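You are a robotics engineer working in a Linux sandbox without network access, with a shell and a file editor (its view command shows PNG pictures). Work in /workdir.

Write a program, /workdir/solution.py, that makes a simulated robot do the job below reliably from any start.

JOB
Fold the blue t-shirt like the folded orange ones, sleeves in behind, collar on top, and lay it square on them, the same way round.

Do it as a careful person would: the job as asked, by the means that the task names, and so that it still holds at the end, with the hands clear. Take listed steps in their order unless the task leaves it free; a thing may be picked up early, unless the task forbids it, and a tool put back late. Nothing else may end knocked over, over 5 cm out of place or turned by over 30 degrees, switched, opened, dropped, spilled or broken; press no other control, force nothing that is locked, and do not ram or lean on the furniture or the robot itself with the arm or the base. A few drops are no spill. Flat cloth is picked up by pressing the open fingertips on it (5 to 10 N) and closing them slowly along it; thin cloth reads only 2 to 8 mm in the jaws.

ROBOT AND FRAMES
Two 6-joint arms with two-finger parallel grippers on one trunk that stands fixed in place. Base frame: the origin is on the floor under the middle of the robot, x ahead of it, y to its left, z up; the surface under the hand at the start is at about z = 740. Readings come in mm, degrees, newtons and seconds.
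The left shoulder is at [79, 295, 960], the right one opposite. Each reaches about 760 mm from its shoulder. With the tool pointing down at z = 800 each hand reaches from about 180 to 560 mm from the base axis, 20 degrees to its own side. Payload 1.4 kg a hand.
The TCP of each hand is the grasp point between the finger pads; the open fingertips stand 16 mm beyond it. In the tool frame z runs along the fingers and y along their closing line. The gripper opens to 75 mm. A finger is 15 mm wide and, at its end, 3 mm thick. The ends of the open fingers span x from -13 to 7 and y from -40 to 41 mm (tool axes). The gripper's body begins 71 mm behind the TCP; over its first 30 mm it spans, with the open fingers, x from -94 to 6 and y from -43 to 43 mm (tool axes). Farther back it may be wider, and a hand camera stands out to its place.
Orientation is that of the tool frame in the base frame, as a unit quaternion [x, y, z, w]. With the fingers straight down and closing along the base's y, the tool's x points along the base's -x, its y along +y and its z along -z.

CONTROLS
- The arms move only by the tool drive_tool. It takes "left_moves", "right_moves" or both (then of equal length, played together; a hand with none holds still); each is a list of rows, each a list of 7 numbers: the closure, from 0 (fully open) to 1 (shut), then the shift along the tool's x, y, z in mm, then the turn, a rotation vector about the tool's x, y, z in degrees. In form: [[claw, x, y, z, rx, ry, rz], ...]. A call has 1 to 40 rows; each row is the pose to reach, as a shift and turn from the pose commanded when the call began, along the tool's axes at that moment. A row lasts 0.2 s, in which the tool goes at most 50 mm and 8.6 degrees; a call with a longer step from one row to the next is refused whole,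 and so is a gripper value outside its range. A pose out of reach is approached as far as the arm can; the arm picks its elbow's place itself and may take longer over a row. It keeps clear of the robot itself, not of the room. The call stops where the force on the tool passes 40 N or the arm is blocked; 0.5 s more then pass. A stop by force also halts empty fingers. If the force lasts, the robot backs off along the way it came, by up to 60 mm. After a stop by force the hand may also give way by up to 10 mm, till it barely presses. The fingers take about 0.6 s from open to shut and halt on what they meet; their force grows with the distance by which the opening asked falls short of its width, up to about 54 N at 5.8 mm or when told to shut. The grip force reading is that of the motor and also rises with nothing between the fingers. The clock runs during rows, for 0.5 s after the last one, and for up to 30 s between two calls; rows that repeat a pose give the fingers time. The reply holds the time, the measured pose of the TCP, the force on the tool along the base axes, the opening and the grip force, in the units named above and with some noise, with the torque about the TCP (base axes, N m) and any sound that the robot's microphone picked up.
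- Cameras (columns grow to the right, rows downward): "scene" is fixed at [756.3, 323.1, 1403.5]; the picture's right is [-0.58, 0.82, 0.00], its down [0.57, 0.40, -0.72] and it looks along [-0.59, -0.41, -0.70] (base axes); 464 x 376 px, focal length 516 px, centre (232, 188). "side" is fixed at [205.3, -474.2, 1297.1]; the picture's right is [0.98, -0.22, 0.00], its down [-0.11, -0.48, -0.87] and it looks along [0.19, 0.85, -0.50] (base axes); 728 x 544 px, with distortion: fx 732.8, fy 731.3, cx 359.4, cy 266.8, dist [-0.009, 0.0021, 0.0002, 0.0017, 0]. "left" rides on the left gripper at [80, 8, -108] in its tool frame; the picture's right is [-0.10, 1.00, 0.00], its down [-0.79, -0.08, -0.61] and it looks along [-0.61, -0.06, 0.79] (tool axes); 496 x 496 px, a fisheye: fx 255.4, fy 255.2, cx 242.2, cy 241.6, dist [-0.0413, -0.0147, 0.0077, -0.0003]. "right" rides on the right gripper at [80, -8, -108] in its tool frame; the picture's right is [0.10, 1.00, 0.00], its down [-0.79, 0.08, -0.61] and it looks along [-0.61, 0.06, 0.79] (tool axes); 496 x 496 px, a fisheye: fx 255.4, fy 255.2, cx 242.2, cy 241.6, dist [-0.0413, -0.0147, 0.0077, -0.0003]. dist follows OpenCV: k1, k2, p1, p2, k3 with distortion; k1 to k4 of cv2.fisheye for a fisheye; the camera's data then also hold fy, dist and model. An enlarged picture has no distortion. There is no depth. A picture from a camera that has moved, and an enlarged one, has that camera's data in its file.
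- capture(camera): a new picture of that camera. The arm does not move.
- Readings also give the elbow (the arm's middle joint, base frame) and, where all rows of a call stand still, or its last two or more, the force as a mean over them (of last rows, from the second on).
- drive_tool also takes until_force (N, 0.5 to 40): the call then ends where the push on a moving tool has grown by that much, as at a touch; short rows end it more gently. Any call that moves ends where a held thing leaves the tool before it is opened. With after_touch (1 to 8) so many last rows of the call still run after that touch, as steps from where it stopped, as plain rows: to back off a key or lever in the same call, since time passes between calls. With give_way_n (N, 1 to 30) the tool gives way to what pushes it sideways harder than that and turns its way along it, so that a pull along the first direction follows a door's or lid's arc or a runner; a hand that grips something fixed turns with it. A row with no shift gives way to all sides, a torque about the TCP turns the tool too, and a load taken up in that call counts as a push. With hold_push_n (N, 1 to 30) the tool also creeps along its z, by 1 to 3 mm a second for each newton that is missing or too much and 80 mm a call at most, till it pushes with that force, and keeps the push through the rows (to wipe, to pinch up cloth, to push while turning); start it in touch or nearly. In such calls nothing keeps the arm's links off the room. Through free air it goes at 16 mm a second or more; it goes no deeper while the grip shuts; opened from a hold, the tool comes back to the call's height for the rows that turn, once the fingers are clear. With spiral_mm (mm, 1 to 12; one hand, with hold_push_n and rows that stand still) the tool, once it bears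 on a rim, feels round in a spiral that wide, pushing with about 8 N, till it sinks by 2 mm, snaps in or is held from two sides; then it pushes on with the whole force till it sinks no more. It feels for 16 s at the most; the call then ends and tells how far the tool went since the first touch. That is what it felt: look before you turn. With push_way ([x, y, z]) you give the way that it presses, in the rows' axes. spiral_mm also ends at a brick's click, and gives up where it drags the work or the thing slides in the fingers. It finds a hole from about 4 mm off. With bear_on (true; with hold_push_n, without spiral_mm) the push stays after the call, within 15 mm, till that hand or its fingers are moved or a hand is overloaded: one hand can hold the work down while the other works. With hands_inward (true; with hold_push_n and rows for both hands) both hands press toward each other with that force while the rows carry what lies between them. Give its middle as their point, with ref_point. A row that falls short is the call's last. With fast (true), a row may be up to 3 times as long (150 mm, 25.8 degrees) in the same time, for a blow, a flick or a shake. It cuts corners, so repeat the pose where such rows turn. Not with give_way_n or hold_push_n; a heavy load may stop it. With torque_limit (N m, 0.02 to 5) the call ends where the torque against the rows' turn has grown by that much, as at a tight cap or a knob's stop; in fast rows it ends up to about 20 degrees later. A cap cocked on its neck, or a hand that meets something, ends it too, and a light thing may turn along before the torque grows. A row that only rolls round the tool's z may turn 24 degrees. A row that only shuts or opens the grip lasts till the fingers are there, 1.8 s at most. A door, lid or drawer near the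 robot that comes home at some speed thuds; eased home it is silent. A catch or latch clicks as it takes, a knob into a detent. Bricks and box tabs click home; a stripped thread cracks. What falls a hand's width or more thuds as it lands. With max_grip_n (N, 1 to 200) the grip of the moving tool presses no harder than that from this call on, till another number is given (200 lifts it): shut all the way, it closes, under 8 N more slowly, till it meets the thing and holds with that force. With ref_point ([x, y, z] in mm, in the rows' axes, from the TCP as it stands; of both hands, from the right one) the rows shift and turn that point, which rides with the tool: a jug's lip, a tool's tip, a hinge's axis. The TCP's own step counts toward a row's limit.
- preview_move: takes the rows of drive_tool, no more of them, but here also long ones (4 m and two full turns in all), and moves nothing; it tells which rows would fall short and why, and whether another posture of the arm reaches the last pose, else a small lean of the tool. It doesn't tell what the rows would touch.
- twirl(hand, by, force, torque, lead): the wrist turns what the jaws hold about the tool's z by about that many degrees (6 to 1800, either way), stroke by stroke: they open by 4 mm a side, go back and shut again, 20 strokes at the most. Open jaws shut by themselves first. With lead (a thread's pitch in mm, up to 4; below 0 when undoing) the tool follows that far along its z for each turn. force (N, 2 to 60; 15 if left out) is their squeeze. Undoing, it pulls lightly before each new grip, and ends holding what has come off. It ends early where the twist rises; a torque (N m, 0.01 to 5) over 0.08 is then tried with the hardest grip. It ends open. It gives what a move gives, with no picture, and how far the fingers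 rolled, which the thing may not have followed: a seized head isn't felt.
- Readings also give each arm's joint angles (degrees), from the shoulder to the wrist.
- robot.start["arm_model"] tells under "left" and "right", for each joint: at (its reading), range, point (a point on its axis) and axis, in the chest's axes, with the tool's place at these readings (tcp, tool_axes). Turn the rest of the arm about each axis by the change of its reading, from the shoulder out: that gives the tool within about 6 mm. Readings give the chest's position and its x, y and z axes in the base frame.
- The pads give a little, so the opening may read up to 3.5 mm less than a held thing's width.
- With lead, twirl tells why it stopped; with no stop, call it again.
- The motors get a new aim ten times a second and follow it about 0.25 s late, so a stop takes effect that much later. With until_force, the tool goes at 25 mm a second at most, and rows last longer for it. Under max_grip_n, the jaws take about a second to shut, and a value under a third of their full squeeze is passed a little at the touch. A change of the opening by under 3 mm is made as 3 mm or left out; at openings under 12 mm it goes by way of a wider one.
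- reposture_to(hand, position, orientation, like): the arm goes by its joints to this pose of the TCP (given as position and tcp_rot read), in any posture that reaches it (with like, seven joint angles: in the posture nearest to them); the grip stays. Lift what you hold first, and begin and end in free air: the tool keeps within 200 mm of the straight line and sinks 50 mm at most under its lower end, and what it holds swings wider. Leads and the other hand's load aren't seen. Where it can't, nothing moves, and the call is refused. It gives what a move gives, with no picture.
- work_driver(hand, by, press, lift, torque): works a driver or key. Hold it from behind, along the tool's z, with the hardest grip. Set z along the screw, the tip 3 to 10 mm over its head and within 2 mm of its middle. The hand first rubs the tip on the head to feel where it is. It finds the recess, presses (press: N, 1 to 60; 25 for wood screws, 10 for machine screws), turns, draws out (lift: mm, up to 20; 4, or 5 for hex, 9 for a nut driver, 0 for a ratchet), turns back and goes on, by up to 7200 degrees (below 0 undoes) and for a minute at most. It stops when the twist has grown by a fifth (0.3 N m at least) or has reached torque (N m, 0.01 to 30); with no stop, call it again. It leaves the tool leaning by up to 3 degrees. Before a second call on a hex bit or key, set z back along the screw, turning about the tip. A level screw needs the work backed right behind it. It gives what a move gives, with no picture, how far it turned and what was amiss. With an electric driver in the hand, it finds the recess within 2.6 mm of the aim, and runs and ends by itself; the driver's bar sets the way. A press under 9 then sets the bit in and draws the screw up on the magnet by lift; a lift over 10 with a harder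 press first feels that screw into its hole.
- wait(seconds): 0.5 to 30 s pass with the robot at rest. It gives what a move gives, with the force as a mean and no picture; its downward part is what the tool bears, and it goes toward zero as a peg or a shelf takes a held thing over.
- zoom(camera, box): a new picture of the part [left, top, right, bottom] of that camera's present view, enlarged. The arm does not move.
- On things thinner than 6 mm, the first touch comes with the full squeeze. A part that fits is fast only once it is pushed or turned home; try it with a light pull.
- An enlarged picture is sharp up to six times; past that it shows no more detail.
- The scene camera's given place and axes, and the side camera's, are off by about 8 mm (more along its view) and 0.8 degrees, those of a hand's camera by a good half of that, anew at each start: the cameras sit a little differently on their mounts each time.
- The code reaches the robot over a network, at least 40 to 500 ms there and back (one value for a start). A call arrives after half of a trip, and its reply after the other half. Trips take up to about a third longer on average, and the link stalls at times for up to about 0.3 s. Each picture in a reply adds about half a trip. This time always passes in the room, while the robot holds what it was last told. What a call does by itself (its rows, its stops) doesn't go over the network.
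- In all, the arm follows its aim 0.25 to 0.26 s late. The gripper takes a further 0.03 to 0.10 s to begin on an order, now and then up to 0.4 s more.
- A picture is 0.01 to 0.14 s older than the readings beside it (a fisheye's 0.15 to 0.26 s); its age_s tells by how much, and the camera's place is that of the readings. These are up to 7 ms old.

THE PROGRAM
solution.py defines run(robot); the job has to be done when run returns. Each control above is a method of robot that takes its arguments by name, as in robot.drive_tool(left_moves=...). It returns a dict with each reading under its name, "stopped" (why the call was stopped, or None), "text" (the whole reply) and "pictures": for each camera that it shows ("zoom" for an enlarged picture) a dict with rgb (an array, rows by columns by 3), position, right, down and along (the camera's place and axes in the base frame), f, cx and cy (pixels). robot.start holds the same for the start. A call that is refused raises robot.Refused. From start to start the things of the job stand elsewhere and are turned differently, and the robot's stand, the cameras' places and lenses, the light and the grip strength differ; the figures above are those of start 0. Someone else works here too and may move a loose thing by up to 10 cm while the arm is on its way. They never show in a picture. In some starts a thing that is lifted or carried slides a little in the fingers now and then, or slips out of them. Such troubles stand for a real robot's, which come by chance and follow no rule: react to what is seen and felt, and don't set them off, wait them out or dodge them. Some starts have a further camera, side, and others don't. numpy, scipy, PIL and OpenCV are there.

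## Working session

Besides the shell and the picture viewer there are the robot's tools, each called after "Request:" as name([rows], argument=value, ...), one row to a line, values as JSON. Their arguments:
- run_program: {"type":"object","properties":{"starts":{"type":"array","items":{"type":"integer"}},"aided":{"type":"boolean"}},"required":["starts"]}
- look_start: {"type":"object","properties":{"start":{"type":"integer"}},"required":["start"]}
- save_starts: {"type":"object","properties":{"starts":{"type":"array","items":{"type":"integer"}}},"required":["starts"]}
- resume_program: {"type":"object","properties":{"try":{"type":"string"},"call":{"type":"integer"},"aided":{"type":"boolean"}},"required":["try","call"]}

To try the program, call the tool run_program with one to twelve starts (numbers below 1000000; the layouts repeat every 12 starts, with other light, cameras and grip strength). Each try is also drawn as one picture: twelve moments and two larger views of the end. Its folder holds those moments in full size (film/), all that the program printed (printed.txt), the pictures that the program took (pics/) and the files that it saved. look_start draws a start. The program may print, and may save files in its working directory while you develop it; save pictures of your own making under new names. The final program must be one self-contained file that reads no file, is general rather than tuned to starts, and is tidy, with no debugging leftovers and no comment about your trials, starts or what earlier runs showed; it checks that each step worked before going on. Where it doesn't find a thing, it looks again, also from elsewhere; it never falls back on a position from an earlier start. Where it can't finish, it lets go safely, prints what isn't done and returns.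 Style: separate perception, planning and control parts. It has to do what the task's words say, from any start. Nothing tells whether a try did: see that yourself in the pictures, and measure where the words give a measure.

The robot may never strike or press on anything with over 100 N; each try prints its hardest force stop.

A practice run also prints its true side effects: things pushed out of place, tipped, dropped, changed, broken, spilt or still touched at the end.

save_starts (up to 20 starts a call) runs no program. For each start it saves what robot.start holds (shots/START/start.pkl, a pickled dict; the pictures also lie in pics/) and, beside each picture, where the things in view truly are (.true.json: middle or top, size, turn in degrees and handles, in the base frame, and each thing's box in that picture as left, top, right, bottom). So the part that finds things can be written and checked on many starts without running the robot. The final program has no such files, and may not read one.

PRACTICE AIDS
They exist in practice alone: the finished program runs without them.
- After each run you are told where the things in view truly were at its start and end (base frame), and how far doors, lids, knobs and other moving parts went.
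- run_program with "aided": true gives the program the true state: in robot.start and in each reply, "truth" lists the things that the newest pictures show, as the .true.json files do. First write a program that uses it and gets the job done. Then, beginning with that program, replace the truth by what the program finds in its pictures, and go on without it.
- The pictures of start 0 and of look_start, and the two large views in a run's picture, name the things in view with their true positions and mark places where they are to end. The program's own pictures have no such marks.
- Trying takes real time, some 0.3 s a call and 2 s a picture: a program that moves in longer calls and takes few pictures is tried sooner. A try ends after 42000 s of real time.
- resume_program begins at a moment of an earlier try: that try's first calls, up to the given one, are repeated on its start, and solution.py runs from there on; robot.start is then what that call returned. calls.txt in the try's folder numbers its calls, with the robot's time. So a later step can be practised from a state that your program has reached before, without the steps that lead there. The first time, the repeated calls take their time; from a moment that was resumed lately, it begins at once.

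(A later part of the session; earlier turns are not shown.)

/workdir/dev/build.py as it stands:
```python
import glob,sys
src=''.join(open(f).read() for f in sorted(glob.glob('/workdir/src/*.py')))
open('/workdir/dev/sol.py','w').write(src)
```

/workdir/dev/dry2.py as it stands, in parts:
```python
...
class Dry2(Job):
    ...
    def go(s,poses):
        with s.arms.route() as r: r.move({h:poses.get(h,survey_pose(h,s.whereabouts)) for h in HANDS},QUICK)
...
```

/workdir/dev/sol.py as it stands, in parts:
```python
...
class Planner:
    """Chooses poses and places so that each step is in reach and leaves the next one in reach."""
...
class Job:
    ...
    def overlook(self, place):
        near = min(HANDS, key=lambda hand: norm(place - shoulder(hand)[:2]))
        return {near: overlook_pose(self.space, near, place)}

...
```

```bash
cd /workdir; wc -l src/*.py; cat solution.py; cat dev/trial.py
```

```text
   175 src/a_base.py
   297 src/b_vision.py
   132 src/c_survey.py
   158 src/c_tshirt.py
   286 src/d_plan.py
   245 src/e_legs.py
   172 src/f_pile.py
   453 src/f_steps.py
    97 src/g_control.py
   339 src/h_job.py
  2354 total
import sys
sys.path.insert(0,'/workdir/dev')
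def run(robot):
    import exp_pv
    exp_pv.go(robot)
"""dev wrapper: runs the job with logs, drawings and saved states"""
from dbg import *
import sol
from sol import *
from kit import mine
def mosaic(pictures,centre,z,half=380,cell=1.5):
    g=Grid(centre-half,centre+half,cell);best=np.full(g.shape,-1e9);im=np.zeros((*g.shape,3),np.float32)
    for p in pictures:
        px=g.pixels(p,z);ok=sample(~grow(shrink(p.robot(),2),4),px)>.9
        w=np.where(ok,-norm(g.points-p.position[:2])*(1 if p.fisheye is not None else .3),-1e8);u=w>best;im[u]=sample(p.rgb,px)[u];best[u]=w[u]
    im=np.clip(im*1.25,0,255).astype(np.uint8)[...,::-1].transpose(1,0,2)[::-1,::-1].copy()
    return im,lambda P:np.round(g.shape[0]-1-g.to_cells(np.asarray(P)[...,:2])[...,::-1]).astype(np.int32)
def slim(p): return dict(hand=p.hand,joints=p.joints,rgb=p.rgb,cx=p.centre[0],cy=p.centre[1],f=p.focal[0],fy=p.focal[1],dist=p.fisheye,model='fisheye' if p.fisheye is not None else '',position=p.position,axes=p.axes)
def fat(d):
    p=Picture(d['hand'],d,d['joints']);p.position,p.axes=d['position'],d['axes'];return p
def f0(x): return np.round(x).astype(int).tolist()
def rect(r): return f'c{f0(r.centre)} a{r.angle:.1f} L{r.length:.0f} W{r.width:.0f}'
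class View:
    "the newest top view, drawn on as plans are made"
    im=None
    @classmethod
    def save(c):
        if c.im is not None: cv2.imwrite(c.name,c.im)
    @classmethod
    def poly(c,P,col=(0,0,255),closed=True):
        if c.im is not None: cv2.polylines(c.im,[c.T(P)],closed,col,1);c.save()
    @classmethod
    def mark(c,p,t='',col=(0,255,0)):
        if c.im is not None: q=tuple(c.T(p).tolist());cv2.circle(c.im,q,3,col,-1);cv2.putText(c.im,t,(q[0]+5,q[1]-3),0,.45,col,1);c.save()
    @classmethod
    def text(c,t):
        if c.im is not None: c.line+=16;cv2.putText(c.im,t,(4,c.line),0,.5,(0,0,0),3);cv2.putText(c.im,t,(4,c.line),0,.5,(255,255,255),1);c.save()
_Survey=sol.Survey
class Survey(_Survey):
    def __init__(s,pictures,*a): super().__init__(pictures,*a);s.pictures=pictures
sol.Survey=Survey
def wrapfn(owner,name,after):
    old=getattr(owner,name)
    def new(*a,**k): t=time.time();r=old(*a,**k);after(r,*a,**k);return r
    setattr(owner,name,new)
def said(*a): log('>>',*a)
def _lie(r,s,survey,laid):
    said('lie score',round(s.spread.score),'origin',f0(s.spread.origin),'angle',round(s.spread.angle),'wings',round(s.wing(1),2),round(s.wing(-1),2),'face',survey.face_up);View.poly(s.spread.on_table(SHIRT));View.text(f'fit {s.spread.score:.0f}')
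wrapfn(sol.Lie,'__init__',_lie)
def _spreading(r,s,lie,holds,start):
    if not r: return said('NO HOLD')
    holds=sorted(holds,key=lambda h:h.cost);h,poses,lay,col=r;said('HOLD',h.kind,round(h.cost,1),'rank',[id(x) for x in holds].index(id(h)),'gap',round(norm(h.spots[0]-h.spots[1])),'slack',h.slack,'lay',f0(lay.span.middle),lay.span.angle,round(lay.travel),round(lay.cost,1),col,'| first',[(x.kind,round(float(x.cost),1)) for x in holds[:5]]);View.text(f'{h.kind} {h.cost:.1f} {col or ""} {lay.travel:.0f}')
wrapfn(sol.Planner,'spreading',_spreading)
wrapfn(sol.Planner,'packet_lay',lambda r,*a:said('packet lay',f0(r.span.middle),r.span.angle,round(r.travel),round(r.cost,1),f0(r.span.yaws)))

wrapfn(_Survey,'box',lambda r,s,up:(said('box',rect(r),'ragged',round(r.outside(s.outline).max()),round(r.outside(s.outline).min())),View.poly(r.corners(),(0,255,255)),View.text(rect(r))))
wrapfn(_Survey,'frame',lambda r,s,up:said('frame',rect(r)))
wrapfn(sol.Planner,'pile_lay',lambda r,*a:said('pile lay',f0(r[0].span.middle),round(float(r[0].span.angle)),round(r[0].span.gap),round(r[1])))
def prof(S,B): return [round(np.ptp(S.shape.stretch(B.point(a*B.length,0),left_of(B.along)))) for a in(-.42,-.2,0,.2,.38)]
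def _flaw(name):
    def f(r,S,B,*a): said(name,round(float(r),2),'w',prof(S,B),'bounds',f0(S.bounds(B)),'out',round(B.outside(S.outline).max()),'fill',round(S.area/np.ptp(S.bounds(B),axis=0).prod(),2),'print',f0(B.local(S.print_centre)),'crease',round(S.crease_area(B.point(B.length/2,0))));View.text(f'{name} {r:.2f}')
    wrapfn(sol,name,f)
for n in('strip_flaw','packet_flaw','stack_flaw'): _flaw(n)
class Trial(Job):
    def __init__(s,robot):
        super().__init__(robot);s.robot=robot;s.k=0;s.step='start'
    def survey(s,poses,colour,heights):
        S=super().survey(poses,colour,heights);s.k+=1;b=blue(s.robot.truth);tag=f'{s.k:02d}_{s.step}_{colour.__name__}'
        pickle.dump(dict(pictures=[slim(p) for p in S.pictures],table=s.calibration.table,heights=heights,truth=s.robot.truth,pile=s.space.pile,laid=s.laid,yaw=bearing(mine(s.calibration,[1,0,0])),call=s.robot.n),open(f'look_{tag}.pkl','wb'))
        small=heights!=FLAT and s.step!='halve'
        View.im,View.T=mosaic(S.pictures,S.centre if S.found else np.array([450,0.]),TABLE_Z+heights[-1],*((200,.8) if small else (375,1.5)));View.name=f'top_{tag}.png';View.line=0;View.text(f's{start_no()} {tag}')
        if S.found: View.poly(S.outline,(255,255,255))
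        if colour is Picture.blue:
            if s.space.pile: View.poly(s.space.pile.corners(),(0,128,255))
            if b and 'own_corners' in b:
                for p,n in zip(b['own_corners']+[b['neck']],['H0','H1','S0','S1','N']): View.mark(mine(s.calibration,p),n,(0,255,255))
        said('LOOK',tag,'area',int(S.area),'print',int(S.print_area),'cut',S.cut_off,'centre',f0(S.centre) if S.found else None,{k:v for k,v in (b or {}).items() if k in('lies_open','top_z')+(() if heights==FLAT else('corners',))})
        if heights not in(FLAT,FOLDED): said('truth',[(t['name'][:8],f0(mine(s.calibration,t['centre'])),t.get('yaw'),t.get('tilt')) for t in s.robot.seen if 'shirt' in t['name']])
        return S
    def pinch(s,poses,*a):
        for h,p in poses.items(): View.mark(p,h[0].upper())
        try: super().pinch(poses,*a)
        finally: said('pinch',*[(h[0],f0(p[[0,1,3,4]]),'err',f0((s.arms.pose(h)-p)[:3]),s.arms.opening(h)) for h,p in poses.items()])
    def pull_taut(s,span,height): r=super().pull_taut(span,height);said('taut',round(span.gap),'->',round(r));return r
    def tow(s,t):
        said('tow',t.hand,[(f0(p),round(h),round(float(w))) for p,h,w in t.stops]);View.poly(np.array([p for p,_,_ in t.stops]),(0,255,0),False);super().tow(t)
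    def shove(s,t):
        said('shove',t.pusher,'from',rect(s.space.pile),'to',rect(t.end),'goal',rect(t.goal),f0(t.poses[0]),f0(t.poses[-1]));View.poly(t.poses,(0,255,0),False);super().shove(t)
    def look_at_pile(s,*a): super().look_at_pile(*a);said('pile',rect(s.space.pile))
    def set_down(s): said('SET DOWN',traceback.format_exc(limit=-2));super().set_down()
    def store(s,name):
        d={k:v for k,v in s.__dict__.items() if k not in('arms','robot','planner','space','store')};d.update(aims=s.arms.aims,row=s.arms.row,pile=s.space.pile,next=name)
        pickle.dump(d,open(f'state_{s.robot.n:03d}_{name}.pkl','wb'))
def stepper(name):
    def step(s,*a):
        if not a or name=='spread': s.store(name)
        s.step=name;said('STEP',name,'call',s.robot.n,'t',s.arms.reply['time_s']);return getattr(Job,name)(s,*a)
    step.__name__=name;setattr(Trial,name,step)
for n in ('fetch','spread','tuck','halve','stack','inspect','restore'): stepper(n)
class Timeout(BaseException): pass
def trial(robot,state=None,limit=7200,cls=None):
    robot=Spy(robot)
    if state: robot.start={**robot.start,'pictures':pickle.load(open('/workdir/shots/0/start.pkl','rb'))['pictures']}
    job=(cls or Trial)(robot);sol.print=lambda *a:said('PRINT',*a);t0=time.time();store=job.store
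    def timed(name):
        store(name)
        if time.time()-t0>limit and name in('spread','fetch'): raise Timeout
    job.store=timed
    try:
        if state:
            d=pickle.load(open(f'/workdir/runs/{state}.pkl','rb'));job.calibration=job.arms.calibration=job.space.calibration=d.pop('calibration')
            job.arms.aims,job.arms.row,job.space.pile,first=(d.pop(k) for k in('aims','row','pile','next'));job.__dict__.update(d);job.laid=job.laid if hasattr(job.laid,'ends') else None;job.pile_home=job.pile_home or job.space.pile;job.planner=Planner(job.space,job.pile_home);robot.n=int(state.split('state_')[1][:3])
            job.go_on(getattr(job,first))
        else: job.do()
        said('DONE',job.undone,job.pile_astray)
    except Timeout: said('TIMEOUT')
    except Exception: said('FAILED',traceback.format_exc())
    said('END',robot.truth);print(open('log.txt').read().count('STEP'),'steps',[l for l in open('log.txt') if l.startswith('>> ') and l[3:7] in('DONE','TIME','FAIL')])
_rows=sol.Route.rows
def rows(s):
    try: return _rows(s)
    except Unreachable:
        least,P=s._bend();m=s.space.margins(P);m[~np.array(s.slack).any((1,2))]=9;k,j=np.unravel_index(m.argmin(),m.shape)
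        t=f"NO ROOM point {k}/{len(P)} {[h+n for h in 'LR' for n in ('1','2','3','4','5','6','body','below')][j] if j<16 else 'arms'} {least:.1f} {f0(P[k])} from {f0(P[0])} to {f0(P[-1])}"
        (said if 'runs' in os.getcwd() else print)(t);raise
sol.Route.rows=rows
_add_lay=sol.add_lay
def add_lay(route,span,travel,hang,rest,clearance=40.):
    if span.toes is not None: said('lay start',[f0(p) for p in span.moved(travel).poses(route.space,hang).values()],'held',f0(span.tilts),'toes',f0(span.toes),'skews',f0(span.skews),'end',[f0(p) for p in span.poses(route.space,rest).values()])
    _add_lay(route,span,travel,hang,rest,clearance)
sol.add_lay=add_lay
```

```bash
cd /workdir; cat src/h_job.py; cat dev/dry2.py; cat dev/exp_t.py; cat dev/fake.py
```

```text
# ======================================================================================
# The job. Each step looks whether the one before it worked, acts, and names the step that follows.
# ======================================================================================

MAX_STEPS = 56  # after so many the shirt is not spread again
LAST_STEPS = 14  # so many more may finish what is begun
STEPS_TO_REFOLD = 12
FLARE = 15.0  # by so much the folded shirt gets narrower as it is carried to the pile
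PILE_RIM = np.array([6.0, 8.0])  # by so much the rounded pile is longer and wider than it looks


class Job:
    def __init__(self, robot):
        self.calibration = Calibration(robot.start)
        self.arms = Arms(robot, self.calibration)
        self.space = self.arms.space
        self.planner = self.laid = self.pile_home = self.stacked = None
        self.whereabouts = np.array([450.0, 0.0])
        self.random = np.random.default_rng(0)
        self.steps, self.lays, self.tried, self.pushed = 0, 0, [], False
        self.undone = "the blue shirt is not folded"

    def do(self):
        self.get_bearings()
        self.go_on(self.spread)
        if self.pile_astray:
            self.steps = MAX_STEPS
            self.go_on(self.restore)

    def go_on(self, step):
        """Take step after step. One that fails is tried again with more care, and at last given up for an earlier one."""
        failures = 0
        while step and self.steps < MAX_STEPS + LAST_STEPS * (step not in (self.fetch, self.spread)):
            self.steps += 1
            self.space.caution = 7.0 * (failures % 3)
            try:
                step, failures = step(), 0
            except (Failure, self.arms.robot.Refused) as trouble:
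                print(f"{step.__name__}: {trouble}")
                self.set_down()
                failures += 1
                if failures % 3 == 0 and step != self.restore:
                    step = self.fetch if step == self.spread else self.spread

    @property
    def tolerance(self):
        """How large a flaw is let pass on the way: more as the chances to do better run out."""
        return np.interp(self.steps, [MAX_STEPS / 3, MAX_STEPS], [1.0, 1.3])

    def varied(self, hold):
        """The hold at a cost that keeps the job from going round in circles."""
        whim = np.clip(0.15 * (len(self.tried) - 5), 0, 2.0) * self.random.random()
        stale = 0.6 * hold.lengthwise * max(self.tried[-5:].count(hold.kind) - 1, 0)
        return replace(hold, cost=hold.cost + stale + whim * (hold.kind != "fold"))

    # ---- Looking ----

    def take_pictures(self, poses):
        with self.arms.route() as route:
            route.move({hand: poses.get(hand, survey_pose(hand, self.whereabouts)) for hand in HANDS}, QUICK)
            route.pause(2)
        return [self.arms.picture(hand) for hand in poses]

    def sweep(self):
        return [picture for joints in SWEEP
                for picture in self.take_pictures({hand: pose_at(hand, np.array(joints, float)) for hand in HANDS})]

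    def search(self, colour, heights, pictures=None):
        """Roughly where the garment of this colour is, from the picture of a sweep that shows the most of it."""
        surveys = [Survey([picture], self.calibration.table, colour, heights) for picture in pictures or self.sweep()]
        found = [survey for survey in surveys if survey.found]
        if not found:
            raise Failure(f"nothing {colour.__name__} is on the table")
        return np.median([survey.centre for survey in found], axis=0)

    def get_bearings(self):
        pictures = self.sweep()
        if self.calibration.fit(pictures) < 0.6 and self.calibration.fit(self.sweep()) < 0.4:
            raise Failure("the table's edges are not clear")
        self.arms.take_bearings()
        pictures = [self.calibration.locate(picture) for picture in pictures]
        self.whereabouts = self.search(Picture.blue, FLAT, pictures)
        self.look_at_pile(self.search(Picture.orange, PILED, pictures))

    def survey(self, poses, colour, heights):
        pictures = self.take_pictures(poses)
        survey = Survey(pictures, self.calibration.table, colour, heights)
        if survey.found:
            outline = at_height(survey.outline, heights[-1])
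            pictures = [self.arms.picture(picture.hand, picture.box_around(outline)) for picture in pictures]
            survey = Survey(pictures, self.calibration.table, colour, heights)
        return survey

    def overlook(self, place):
        near = min(HANDS, key=lambda hand: norm(place - shoulder(hand)[:2]))
        return {near: overlook_pose(self.space, near, place)}

    def look_at_pile(self, place):
        for _ in range(3):
            survey = self.survey(self.overlook(place), Picture.orange, PILED)
            if survey.found and survey.face_up and not survey.cut_off:
                seen = Rectangle.around(survey.outline).facing(survey.centre - survey.print_centre)
                self.space.pile = Rectangle(seen.centre, seen.angle, *PILE_RIM + [seen.length, seen.width])
                if not self.pushed:
                    self.pile_home = self.space.pile
                self.planner = Planner(self.space, self.pile_home)
                return
            place = survey.centre if survey.found else self.search(Picture.orange, PILED)
        raise Failure("the pile of orange shirts was not found")

    def look_at_shirt(self, heights=FLAT):
        for attempt in range(3):
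            poses = {} if heights == STACKED else {hand: survey_pose(hand, self.whereabouts) for hand in HANDS}
            if attempt == 1 or not poses:
                poses.update(self.overlook(self.whereabouts))
            survey = self.survey(poses, Picture.blue, heights)
            self.whereabouts = survey.centre if survey.found else self.search(Picture.blue, FLAT)
            if survey.found and (attempt == 2 or not survey.cut_off):
                return survey
        raise Failure("the blue shirt was not found")

    # ---- Handling ----

    def pinch(self, poses, width, slide=(0.0, 0.0)):
        with self.arms.route() as route:
            add_pinch(route, poses, width, slide)
        if not all(self.arms.holds_cloth(hand) for hand in poses):
            raise Failure("a pinch came up empty")

    def pull_taut(self, span, height):
        """Spread the hands till they lag behind their aim; returns the length of the cloth between them."""
        gap = span.gap
        while span.gap - gap < 24 and span.gap < 600:
            span = span.moved(wider=55)
            try:
                with self.arms.route() as route:
                    route.move(span.poses(self.space, height), BRISK)
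                    route.pause(1)
            except Unreachable:
                break
            gap = norm(self.arms.pose("left")[:3] - self.arms.pose("right")[:3])
        return gap - 8

    def tow(self, tow):
        self.pinch({tow.hand: tow.pose}, NARROW, -(GRIP - 3) * heading(tow.stops[0][2]))
        with self.arms.route() as route:
            add_tow(route, tow.hand, tow.stops)
        self.whereabouts = tow.stops[-1][0] - 100 * heading(tow.stops[-1][2])

    def shove(self, shove):
        """Feel for the table beside the pile, then push along it."""
        hand = shove.pusher.hand
        with self.arms.route() as route:
            add_probe(route, hand, backed(shove.poses[0]), shove.pusher.width)
        self.space.pile, self.pushed = None, True
        try:
            with self.arms.route(np.clip(self.arms.pose(hand)[2] - TABLE_Z, -14, 3) - 1) as route:
                add_shove(route, hand, shove.poses)
        finally:
            self.space.pile = shove.end

    def set_down(self):
        """After a mishap: lay on the table whatever still hangs from a hand, open the jaws and lift them."""
        for _ in range(3):
            self.arms.take_bearings()
            holding = [hand for hand in HANDS if self.arms.holds_cloth(hand) and self.arms.pose(hand)[2] > TABLE_Z + 100]
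            try:
                with self.arms.route() as route:
                    route.jaws([hand for hand in HANDS if hand not in holding], OPENING)
                    route.pause(2)
                    if holding:
                        add_lowering(route, holding[-1], self.planner.home.span)
                        self.whereabouts = self.planner.home.span.moved(150).middle
                    route.move({hand: lifted(route.end(hand), max(TABLE_Z + 130 - route.end(hand)[2], 0)) for hand in HANDS}, BRISK)
                return
            except Failure as trouble:
                print(f"letting go: {trouble}")
        self.arms.open_jaws()

    @property
    def pile_astray(self):
        return self.pushed and misplacement(self.space.pile, self.pile_home) > 1.5

    # ---- Steps ----

    def fetch(self, survey=None):
        """One hand takes the shirt by a corner and lays it where both hands reach it."""
        hand, pose = self.planner.fetching(survey or self.look_at_shirt(STACKED if self.stacked else FLAT))
        self.laid = self.stacked = None
        self.undone, self.whereabouts = "the blue shirt is not folded", self.planner.home.span.moved(70).middle
        with self.arms.route() as route:
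            route.move({OTHER[hand]: parked(OTHER[hand])}, QUICK)
        self.pinch({hand: pose}, WIDE)
        with self.arms.route() as route:
            route.shift([hand], [0, 0, 60], BRISK)
            add_lowering(route, hand, self.planner.home.span)
        return self.spread

    def spread(self, survey=None):
        """Hang the shirt from both hands, shake it and lay it out; from a fold line, this makes the first long fold."""
        survey = survey or self.look_at_shirt()
        if self.space.pile.outside(survey.outline).min() < -25:
            return self.fetch(survey)
        shoves = self.planner.clearing(Rectangle.around(survey.outline))
        if shoves:
            self.shove(shoves[0])
            self.look_at_pile(self.space.pile.centre)
            return self.spread
        lie = Lie(survey, self.laid)
        plan = self.planner.spreading(lie, [self.varied(hold) for hold in possible_holds(lie, self.laid)], self.arms.row)
        if not plan:
            return self.fetch(survey)
        hold, poses, lay, collar = plan
        self.tried.append(hold.kind)
        self.pinch(poses, hold.width)
        self.laid, thicknesses = None, [self.arms.opening(hand) for hand in HANDS]
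        hanging, height = lay.span.moved(0.45 * lay.travel, -12), hold.hang + 70
        with self.arms.route() as route:
            add_lift(route, 80)
            add_carry(route, hanging, height, QUICK)
        if hold.slack:
            hanging = replace(hanging, gap=self.pull_taut(hanging, height) - 10)
            lay = self.planner.widened(lay, hold, hanging.gap + 10, collar, self.arms.row)
        with self.arms.route() as route:
            route.move(hanging.poses(self.space, height), BRISK)
            add_shakes(route, hanging, height)
            add_lay(route, lay.span, lay.travel, hold.hang, 8 if hold.lengthwise else 13)
        self.laid = Laid([lay.span.place(hand) for hand in HANDS], thicknesses, np.sign(lay.travel) * heading(lay.span.angle))
        self.whereabouts = lay.span.moved(0.45 * lay.travel).middle
        return self.tuck if collar else self.spread

    def tuck(self):
        """Fold the second side in behind, which leaves a strip."""
        survey = self.look_at_shirt()
        fold = second_fold(Lie(survey, self.laid), self.tolerance)
        if fold is None:
            return self.spread(survey)
        poses, way = self.planner.tucking(*fold)
        self.pinch(poses, NARROW, GRIP * fold[1])
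        self.laid = None
        with self.arms.route() as route:
            add_tuck(route, Span.held_by(poses), way)
        self.tried = []
        return self.halve

    def halve(self):
        """Lift the strip by its middle and lay it with the lower half underneath."""
        survey = self.look_at_shirt(FOLDED)
        strip = survey.face_up and survey.frame(survey.print_centre - survey.centre)
        if not strip or strip_flaw(survey, strip) > self.tolerance:
            return self.spread(survey)
        waist = cross_section(survey, strip, strip.length / 2 - FOLDED_LENGTH * min(strip.length / 462, 1))
        plan = self.planner.halving(waist.moved(wider=-2 * SIDE_INSET), strip.width + 15, self.arms.row)
        if not plan:
            self.tow(self.planner.haul(strip, (0, 180), lambda moved: self.planner.halving_cost(moved.centre, moved.angle)))
            return self.halve
        poses, lay = plan
        self.pinch(poses, WIDE)
        with self.arms.route() as route:
            add_halving(route, lay)
        self.whereabouts, self.lays = lay.span.moved(HALF_HANG / 2).middle, 0
        return self.stack

    def stack(self):
        """Push the pile to where both hands reach over it, and lay the folded shirt on it."""
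        survey = self.look_at_shirt(FOLDED)
        packet = survey.face_up and survey.frame(survey.centre - survey.print_centre)
        flared = replace(self.space.pile, width=self.space.pile.width + FLARE)
        if not packet or packet_flaw(survey, packet, flared) > 1.3 * self.tolerance:
            return self.spread(survey)
        self.undone = "the folded blue shirt is not on the pile"
        self.look_at_pile(self.space.pile.centre)
        shoves = self.planner.berthing(packet)
        if shoves:
            self.shove(shoves[0])
            return self.stack
        return self.lay_on_pile(survey, packet)

    def lay_on_pile(self, survey, packet):
        fold, chest = (cross_section(survey, packet, along - packet.length / 2) for along in (GRIP + 8, 175))
        poses = self.planner.stacking(fold.moved(wider=-2 * SIDE_INSET))
        self.pinch(poses, NARROW, (GRIP - 3) * packet.along)
        held = Span.held_by({hand: self.arms.pose(hand) for hand in HANDS})
        held = replace(held, floor=self.space.ground(packet.centre), toes=stacking_toes(held, chest.gap - fold.gap))
        self.stacked = None
        with self.arms.route() as route:
            add_stacking(route, held, *self.planner.pile_lay(packet, held))
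        self.lays += 1
        return self.inspect

    def look_at_stack(self):
        """See the shirt on the pile; the pile under it has moved as the shirt has."""
        self.whereabouts = self.space.pile.centre
        survey = self.look_at_shirt(STACKED)
        packet = survey.frame(self.space.pile.along)
        self.stacked = self.stacked or (self.space.pile, packet)
        self.space.pile = self.stacked[0].carried(self.stacked[1], packet)
        return survey, packet

    def inspect(self):
        """See whether the shirt is neat and lies square on the pile; if it is only askew, lay it again."""
        survey, packet = self.look_at_stack()
        if not survey.face_up or packet_flaw(survey, packet, self.space.pile) > 1:
            self.undone = "the blue shirt is not neatly folded"
        elif stack_flaw(survey, self.space.pile) > 1:
            self.undone = "the blue shirt does not lie square on the pile"
            if self.lays < 3:
                return self.lay_on_pile(survey, packet)
        else:
            self.undone = None
        return self.restore

    def restore(self):
        """Push the pile back to where it stood. If the shirt on it will not do, begin again."""
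        if self.stacked:
            garment = None
            self.look_at_stack()
        else:
            garment = Rectangle.around(self.look_at_shirt().outline)
            self.look_at_pile(self.space.pile.centre)
        shoves = self.pushed and self.planner.mover.homing(self.space.pile, self.pile_home, garment)[1]
        if shoves:
            self.shove(shoves[0])
            return self.restore
        return self.fetch if self.undone and self.steps < MAX_STEPS - STEPS_TO_REFOLD else None


def run(robot):
    job = Job(robot)
    try:
        job.do()
    except (Failure, robot.Refused) as trouble:
        print(f"Gave up: {trouble}")
    job.set_down()
    print(f"Not done: {job.undone}." if job.undone else "The blue shirt lies folded on the pile.")
    if job.pile_astray:
        print("Not done: the pile is not back where it stood.")
"""dry run of the end game from a saved strip"""
import sys;sys.path.insert(0,'/workdir/dev')
from dry import *
import trial
class Dry2(Job):
    def __init__(s,state,look):
        d=pickle.load(open(f'/workdir/runs/{state}.pkl','rb'));s.fake=Fake(0);s.fake.verbose=False;s.fake.p=dict(zip(HANDS,d['aims']));s.fake.start.update(s.fake.reply())
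        s.calibration=d['calibration'];s.arms=Arms(s.fake,s.calibration);s.space=s.arms.space;s.space.pile=d['pile'];s.arms.row=d['row'];s.planner=Planner(s.space);s.laid=s.pile_home=s.stacked=None;s.steps=s.lays=s.rounds=0;s.space.pile=replace(s.space.pile,length=244,width=213);s.shapes=[];s.marks=[];s.whereabouts=d['whereabouts']
        s.fake.reply0=s.fake.reply;s.fake.reply=lambda:{**s.fake.reply0(),**{h+'_grip_width':5. if s.closed[h] else 60. for h in HANDS}};s.closed={h:False for h in HANDS}
        dr=s.fake.drive_tool
        def drive(**kw):
            for h in HANDS: s.closed[h]=kw[h+'_moves'][-1][0]>.95
            return dr(**kw)
        s.fake.drive_tool=drive
        L=pickle.load(open(f'/workdir/runs/{look}.pkl','rb'));S=Survey([trial.fat(p) for p in L['pictures']],L['table'],Picture.blue,FOLDED);s.box=replace(S.box(S.print_centre-S.centre),length=470,width=188);print('strip',trial.rect(s.box))
        P=s.planner;pl=Planner.packet_lay
        def packet_lay(*a): s.pl=r=pl(*a);print('   packet',r.span.middle,r.span.angle,r.travel,round(r.cost,1),np.array(r.span.yaws));return r
        Planner.packet_lay=packet_lay
    def look_at_pile(s,p): s.go(s.overlook(p));s.planner=Planner(s.space)
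    def go(s,poses):
        with s.arms.route() as r: r.move({h:poses.get(h,survey_pose(h,s.whereabouts)) for h in HANDS},QUICK)
    def look_at_shirt(s,heights=FLAT):
        if heights==STACKED: s.box=s.space.pile
        s.go(s.overlook(s.whereabouts) if heights==STACKED else {});P=s.box.corners();s.shapes.append(P)
        return synth2(P,s.box.point(s.box.length/2-170,0))
    def spread(s,survey=None): print('   REJECTED');raise SystemExit
    def pinch(s,poses,*a):
        s.marks+=[p[:2] for p in poses.values()];print('      pinch',*[np.round(p[[0,1,3,4]]) for p in poses.values()]);super().pinch(poses,*a)
    def halve(s):
        r=super().halve()
        if r==s.stack: s.box=Rectangle(s.pl.span.moved(FOLDED_LENGTH/2-GRIP).middle,s.pl.span.angle,241,210)
        return r
    def shove(s,t): print('   shove',t.pusher,trial.rect(t.end));super().shove(t)
    def tow(s,t):
        super().tow(t);(a,_,w0),(b,_,w1)=t.stops[0],t.stops[-1];R=rot_z(w1-w0)[:2,:2];s.box=replace(s.box,centre=b+R@(s.box.centre-a),angle=s.box.angle+w1-w0)
        print('   tow',t.hand,a,round(w0),'->',b,round(w1));s.marks+=[p for p,_,_ in t.stops]
    def set_down(s): print('   SET DOWN');traceback.print_exc(limit=-4);raise SystemExit
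if __name__=='__main__':
    import glob
    st=sys.argv[1];last=lambda p:sorted(glob.glob(f'/workdir/runs/{st}/{p}'))[0][14:-4]
    t=time.time();J=Dry2(last('state_*halve*'),last('look_*halve*'))
    try: J.go_on(J.halve)
    except SystemExit: pass
    print('  time',round(time.time()-t),'sim',round(J.fake.t))
from exp_m1 import *
def show(s,tag): said('POSE',tag,[f0(s.arms.pose(h)) for h in HANDS],[s.arms.opening(h) for h in HANDS],round(norm(s.arms.pose('left')[:3]-s.arms.pose('right')[:3])))
class T(Trial):
    def spread(s,*a): raise Timeout
    def fetch(s,*a): raise Timeout
    tolerance=1.3
def force(skews,sense):
    old=sol.across_pinch
    def new(space,span,scoop=False):
        if scoop: return old(space,span,scoop)
        c=span.angle+np.array(skews)*[1,-1];r=space.together([span.place(h) for h in HANDS],c,1,c-1+np.array(sense));return r
    sol.across_pinch=new
class T1(T):
    def stack(s): s.store('stack');s.step='stack';S=s.look_at_shirt(FOLDED);sol.packet_flaw(S,S.frame(S.centre-S.print_centre),s.space.pile)
if __name__=='__main__':
    import dry2,trial;said=trial.said=print
    if sys.argv[1:]: force(*eval(sys.argv[1]))
    J=dry2.Dry2('029_start35/state_137_halve','031_start35/look_10_halve_blue');J.box=replace(J.box,width=199);J.go_on(J.halve)
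"""kinematic stand-in to catch errors before a slow run"""
from kit import *
def frame_joints(h,p,R):
    yaw,lean,tilt=Rotation.from_matrix(R@TOOL_DOWN).as_euler("ZXY",degrees=True);return joints_for(h,np.r_[p+16*R[:,2],yaw,-tilt,lean])
class Fake:
    class Refused(Exception):pass
    def __init__(s,st,aim=None):
        s.start=pickle.load(open(f'/workdir/shots/{st}/start.pkl','rb'));s.st=st;s.t=0;s.verbose=True
        s.truth=pickle.load(open(f'/workdir/dev/cal_{st}.pkl','rb'))[2];s.start['truth']=s.truth
        s.p={h:(np.array(s.start[h+'_position']),Rotation.from_quat(s.start[h+'_tcp_rot']).as_matrix()) for h in HANDS}
        if aim:
            a=pickle.load(open(f'/workdir/runs/{aim}.pkl','rb'));s.p=dict(a) if isinstance(a,dict) else dict(zip(HANDS,a));s.start.update(s.reply())
    def reply(s):
        r={'stopped':None,'text':'','time_s':round(s.t,1),'truth':s.truth}
        for h in HANDS:
            r[h+'_position']=s.p[h][0].tolist();r[h+'_tcp_rot']=Rotation.from_matrix(s.p[h][1]).as_quat();r[h+'_force']=[0,0,0];r[h+'_grip_width']=5.
            r[h+'_joint angles']=np.insert(frame_joints(h,*s.p[h]),2,0)
        return r
    def drive_tool(s,fast=False,**kw):
        for h in HANDS:
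            if h+'_moves' not in kw: continue
            p0,R0=s.p[h];assert len(kw[h+'_moves'])<=40
            for row in kw[h+'_moves']:
                p,R=p0+R0@row[1:4],R0@rot_vector(row[4:]);k=3 if fast else 1
                assert 0<=row[0]<=1 and norm(p-s.p[h][0])<=50*k and norm(turn_between(s.p[h][1],R))<=8.6*k,(norm(p-s.p[h][0]),norm(turn_between(s.p[h][1],R)))
                s.p[h]=p,R
            n=len(kw[h+'_moves'])
        s.t+=n*.2+.8;return s.reply()
    def wait(s,seconds): s.t+=seconds;return s.reply()
    def capture(s,camera): return {'pictures':{camera:s.start['pictures'][camera]},'truth':s.truth}
    def zoom(s,camera,box): return {'pictures':{'zoom':s.start['pictures'][camera]},'truth':s.truth}
    def preview_move(s,**kw):
        Q={}
        for h in HANDS:
            p0,R0=s.p[h];Q[h]=np.array([frame_joints(h,p0+R0@row[1:4],R0@rot_vector(row[4:])) for row in kw[h+'_moves']])
        m=[joint_margins(Q[h]) for h in HANDS];B=[arm_balls(h,Q[h]) for h in HANDS];b=[body_gap(h,x) for h,x in zip(HANDS,B)];g=arms_gap(*B)
        if s.verbose: print('preview',len(g),'joint',[int(v.min()) for v in m],'body',[int(v.min()) for v in b],'arms',int(g.min()),'at',g.argmin(),'roll',[int(abs(Q[h][:,5]).max()) for h in HANDS])
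        return {'text':'every row is in reach'}
```

```bash
cd /workdir/dev; python3 - <<'E'
s=open('dry2.py').read()
s=s.replace("s.planner=Planner(s.space);s.laid=s.pile_home=s.stacked=None;s.steps=s.lays=s.rounds=0;s.space.pile=replace(s.space.pile,length=244,width=213);","s.laid=s.stacked=None;s.steps=s.lays=0;s.tried=[];s.pushed=False;s.random=np.random.default_rng(0);s.undone='x';s.pile_home=s.space.pile=replace(s.space.pile,length=244,width=213);s.planner=Planner(s.space,s.pile_home);")
s=s.replace("s.go(s.overlook(p));s.planner=Planner(s.space)","s.go(s.overlook(p));s.planner=Planner(s.space,s.pile_home)")
open('dry2.py','w').write(s)
E
grep -n "def synth2" -A12 dry.py; python3 build.py; OMP_NUM_THREADS=1 timeout 500 python3 exp_t.py 2>&1 | tail -40
```

```text
4:def synth2(P,printed=None):
5-    S=Survey.__new__(Survey);S.grid=g=Grid(P.mean(0)-450,P.mean(0)+450,CELL);S.cut_off=False
6-    S._describe(filled(g,P),norm(g.points-printed)<47 if printed is not None else np.zeros(g.shape,bool));return S
7-def clip(P,side,hem,top):
8-    P=resample(P,5.);lim=hem+(top-hem)*P[:,1]/447;P[:,0]=side*np.minimum(side*P[:,0],lim);return P
9-class Dry(Job):
10-    def __init__(s,st,collar,face):
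11-        s.fake=Fake(st%8);s.fake.verbose=False;C=load_cal(f'013_start{st}')
12-        if st==8: C.table=replace(C.table.facing(heading(45)),length=1300.);C.table.centre=C.table.point(-(1300-load_cal('013_start8').table.facing(heading(45)).length)/2,0)
13-        s.calibration=C;s.arms=Arms(s.fake,C);s.space=s.arms.space;s.space.pile=replace(pile_of(C,st),length=234,width=205);s.planner=Planner(s.space);s.laid=None;s.kinds=[];s.shapes=[];s.marks=[]
14-        s.fake.reply0=s.fake.reply;s.fake.reply=lambda:{**s.fake.reply0(),**{h+'_grip_width':5. if s.closed[h] else 60. for h in HANDS}};s.closed={h:False for h in HANDS}
15-        d=s.fake.drive_tool
16-        def drive(**kw):
box c[419, 121] a-86.2 L454 W200 ragged 12 -11
strip c[419, 121] a-86.2 L470 W188
box c[420, 121] a-86.2 L468 W199 ragged 1 -1
frame c[420, 121] a-86.2 L470 W199
Traceback (most recent call last):
  File "/workdir/dev/exp_t.py", line 18, in <module>
    J=dry2.Dry2('029_start35/state_137_halve','031_start35/look_10_halve_blue');J.box=replace(J.box,width=199);J.go_on(J.halve)
                                                                                                               ~~~~~~~^^^^^^^^^
  File "/workdir/dev/sol.py", line 2054, in go_on
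    step, failures = step(), 0
                     ~~~~^^
  File "/workdir/dev/dry2.py", line 30, in halve
    r=super().halve()
  File "/workdir/dev/sol.py", line 2267, in halve
    if not strip or strip_flaw(survey, strip) > self.tolerance:
                    ~~~~~~~~~~^^^^^^^^^^^^^^^
  File "/workdir/dev/trial.py", line 39, in new
    def new(*a,**k): t=time.time();r=old(*a,**k);after(r,*a,**k);return r
                                                 ~~~~~^^^^^^^^^^
  File "/workdir/dev/trial.py", line 56, in f
    def f(r,S,B,*a): said(name,round(float(r),2),'w',prof(S,B),'bounds',f0(S.bounds(B)),'out',round(B.outside(S.outline).max()),'fill',round(S.area/np.ptp(S.bounds(B),axis=0).prod(),2),'print',f0(B.local(S.print_centre)),'crease',round(S.crease_area(B.point(B.length/2,0))));View.text(f'{name} {r:.2f}')
                                                                                                                                                                                                                                            ~~~~~~~~~~~~~^^^^^^^^^^^^^^^^^^^^^^^
  File "/workdir/dev/sol.py", line 586, in crease_area
    return CELL ** 2 * min(np.sum((self.shape.outside(dark) < -14) & (norm(dark - seam) > 75)) for dark in self.shadows)
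                                                                                                           ^^^^^^^^^^^^
AttributeError: 'Survey' object has no attribute 'shadows'
```

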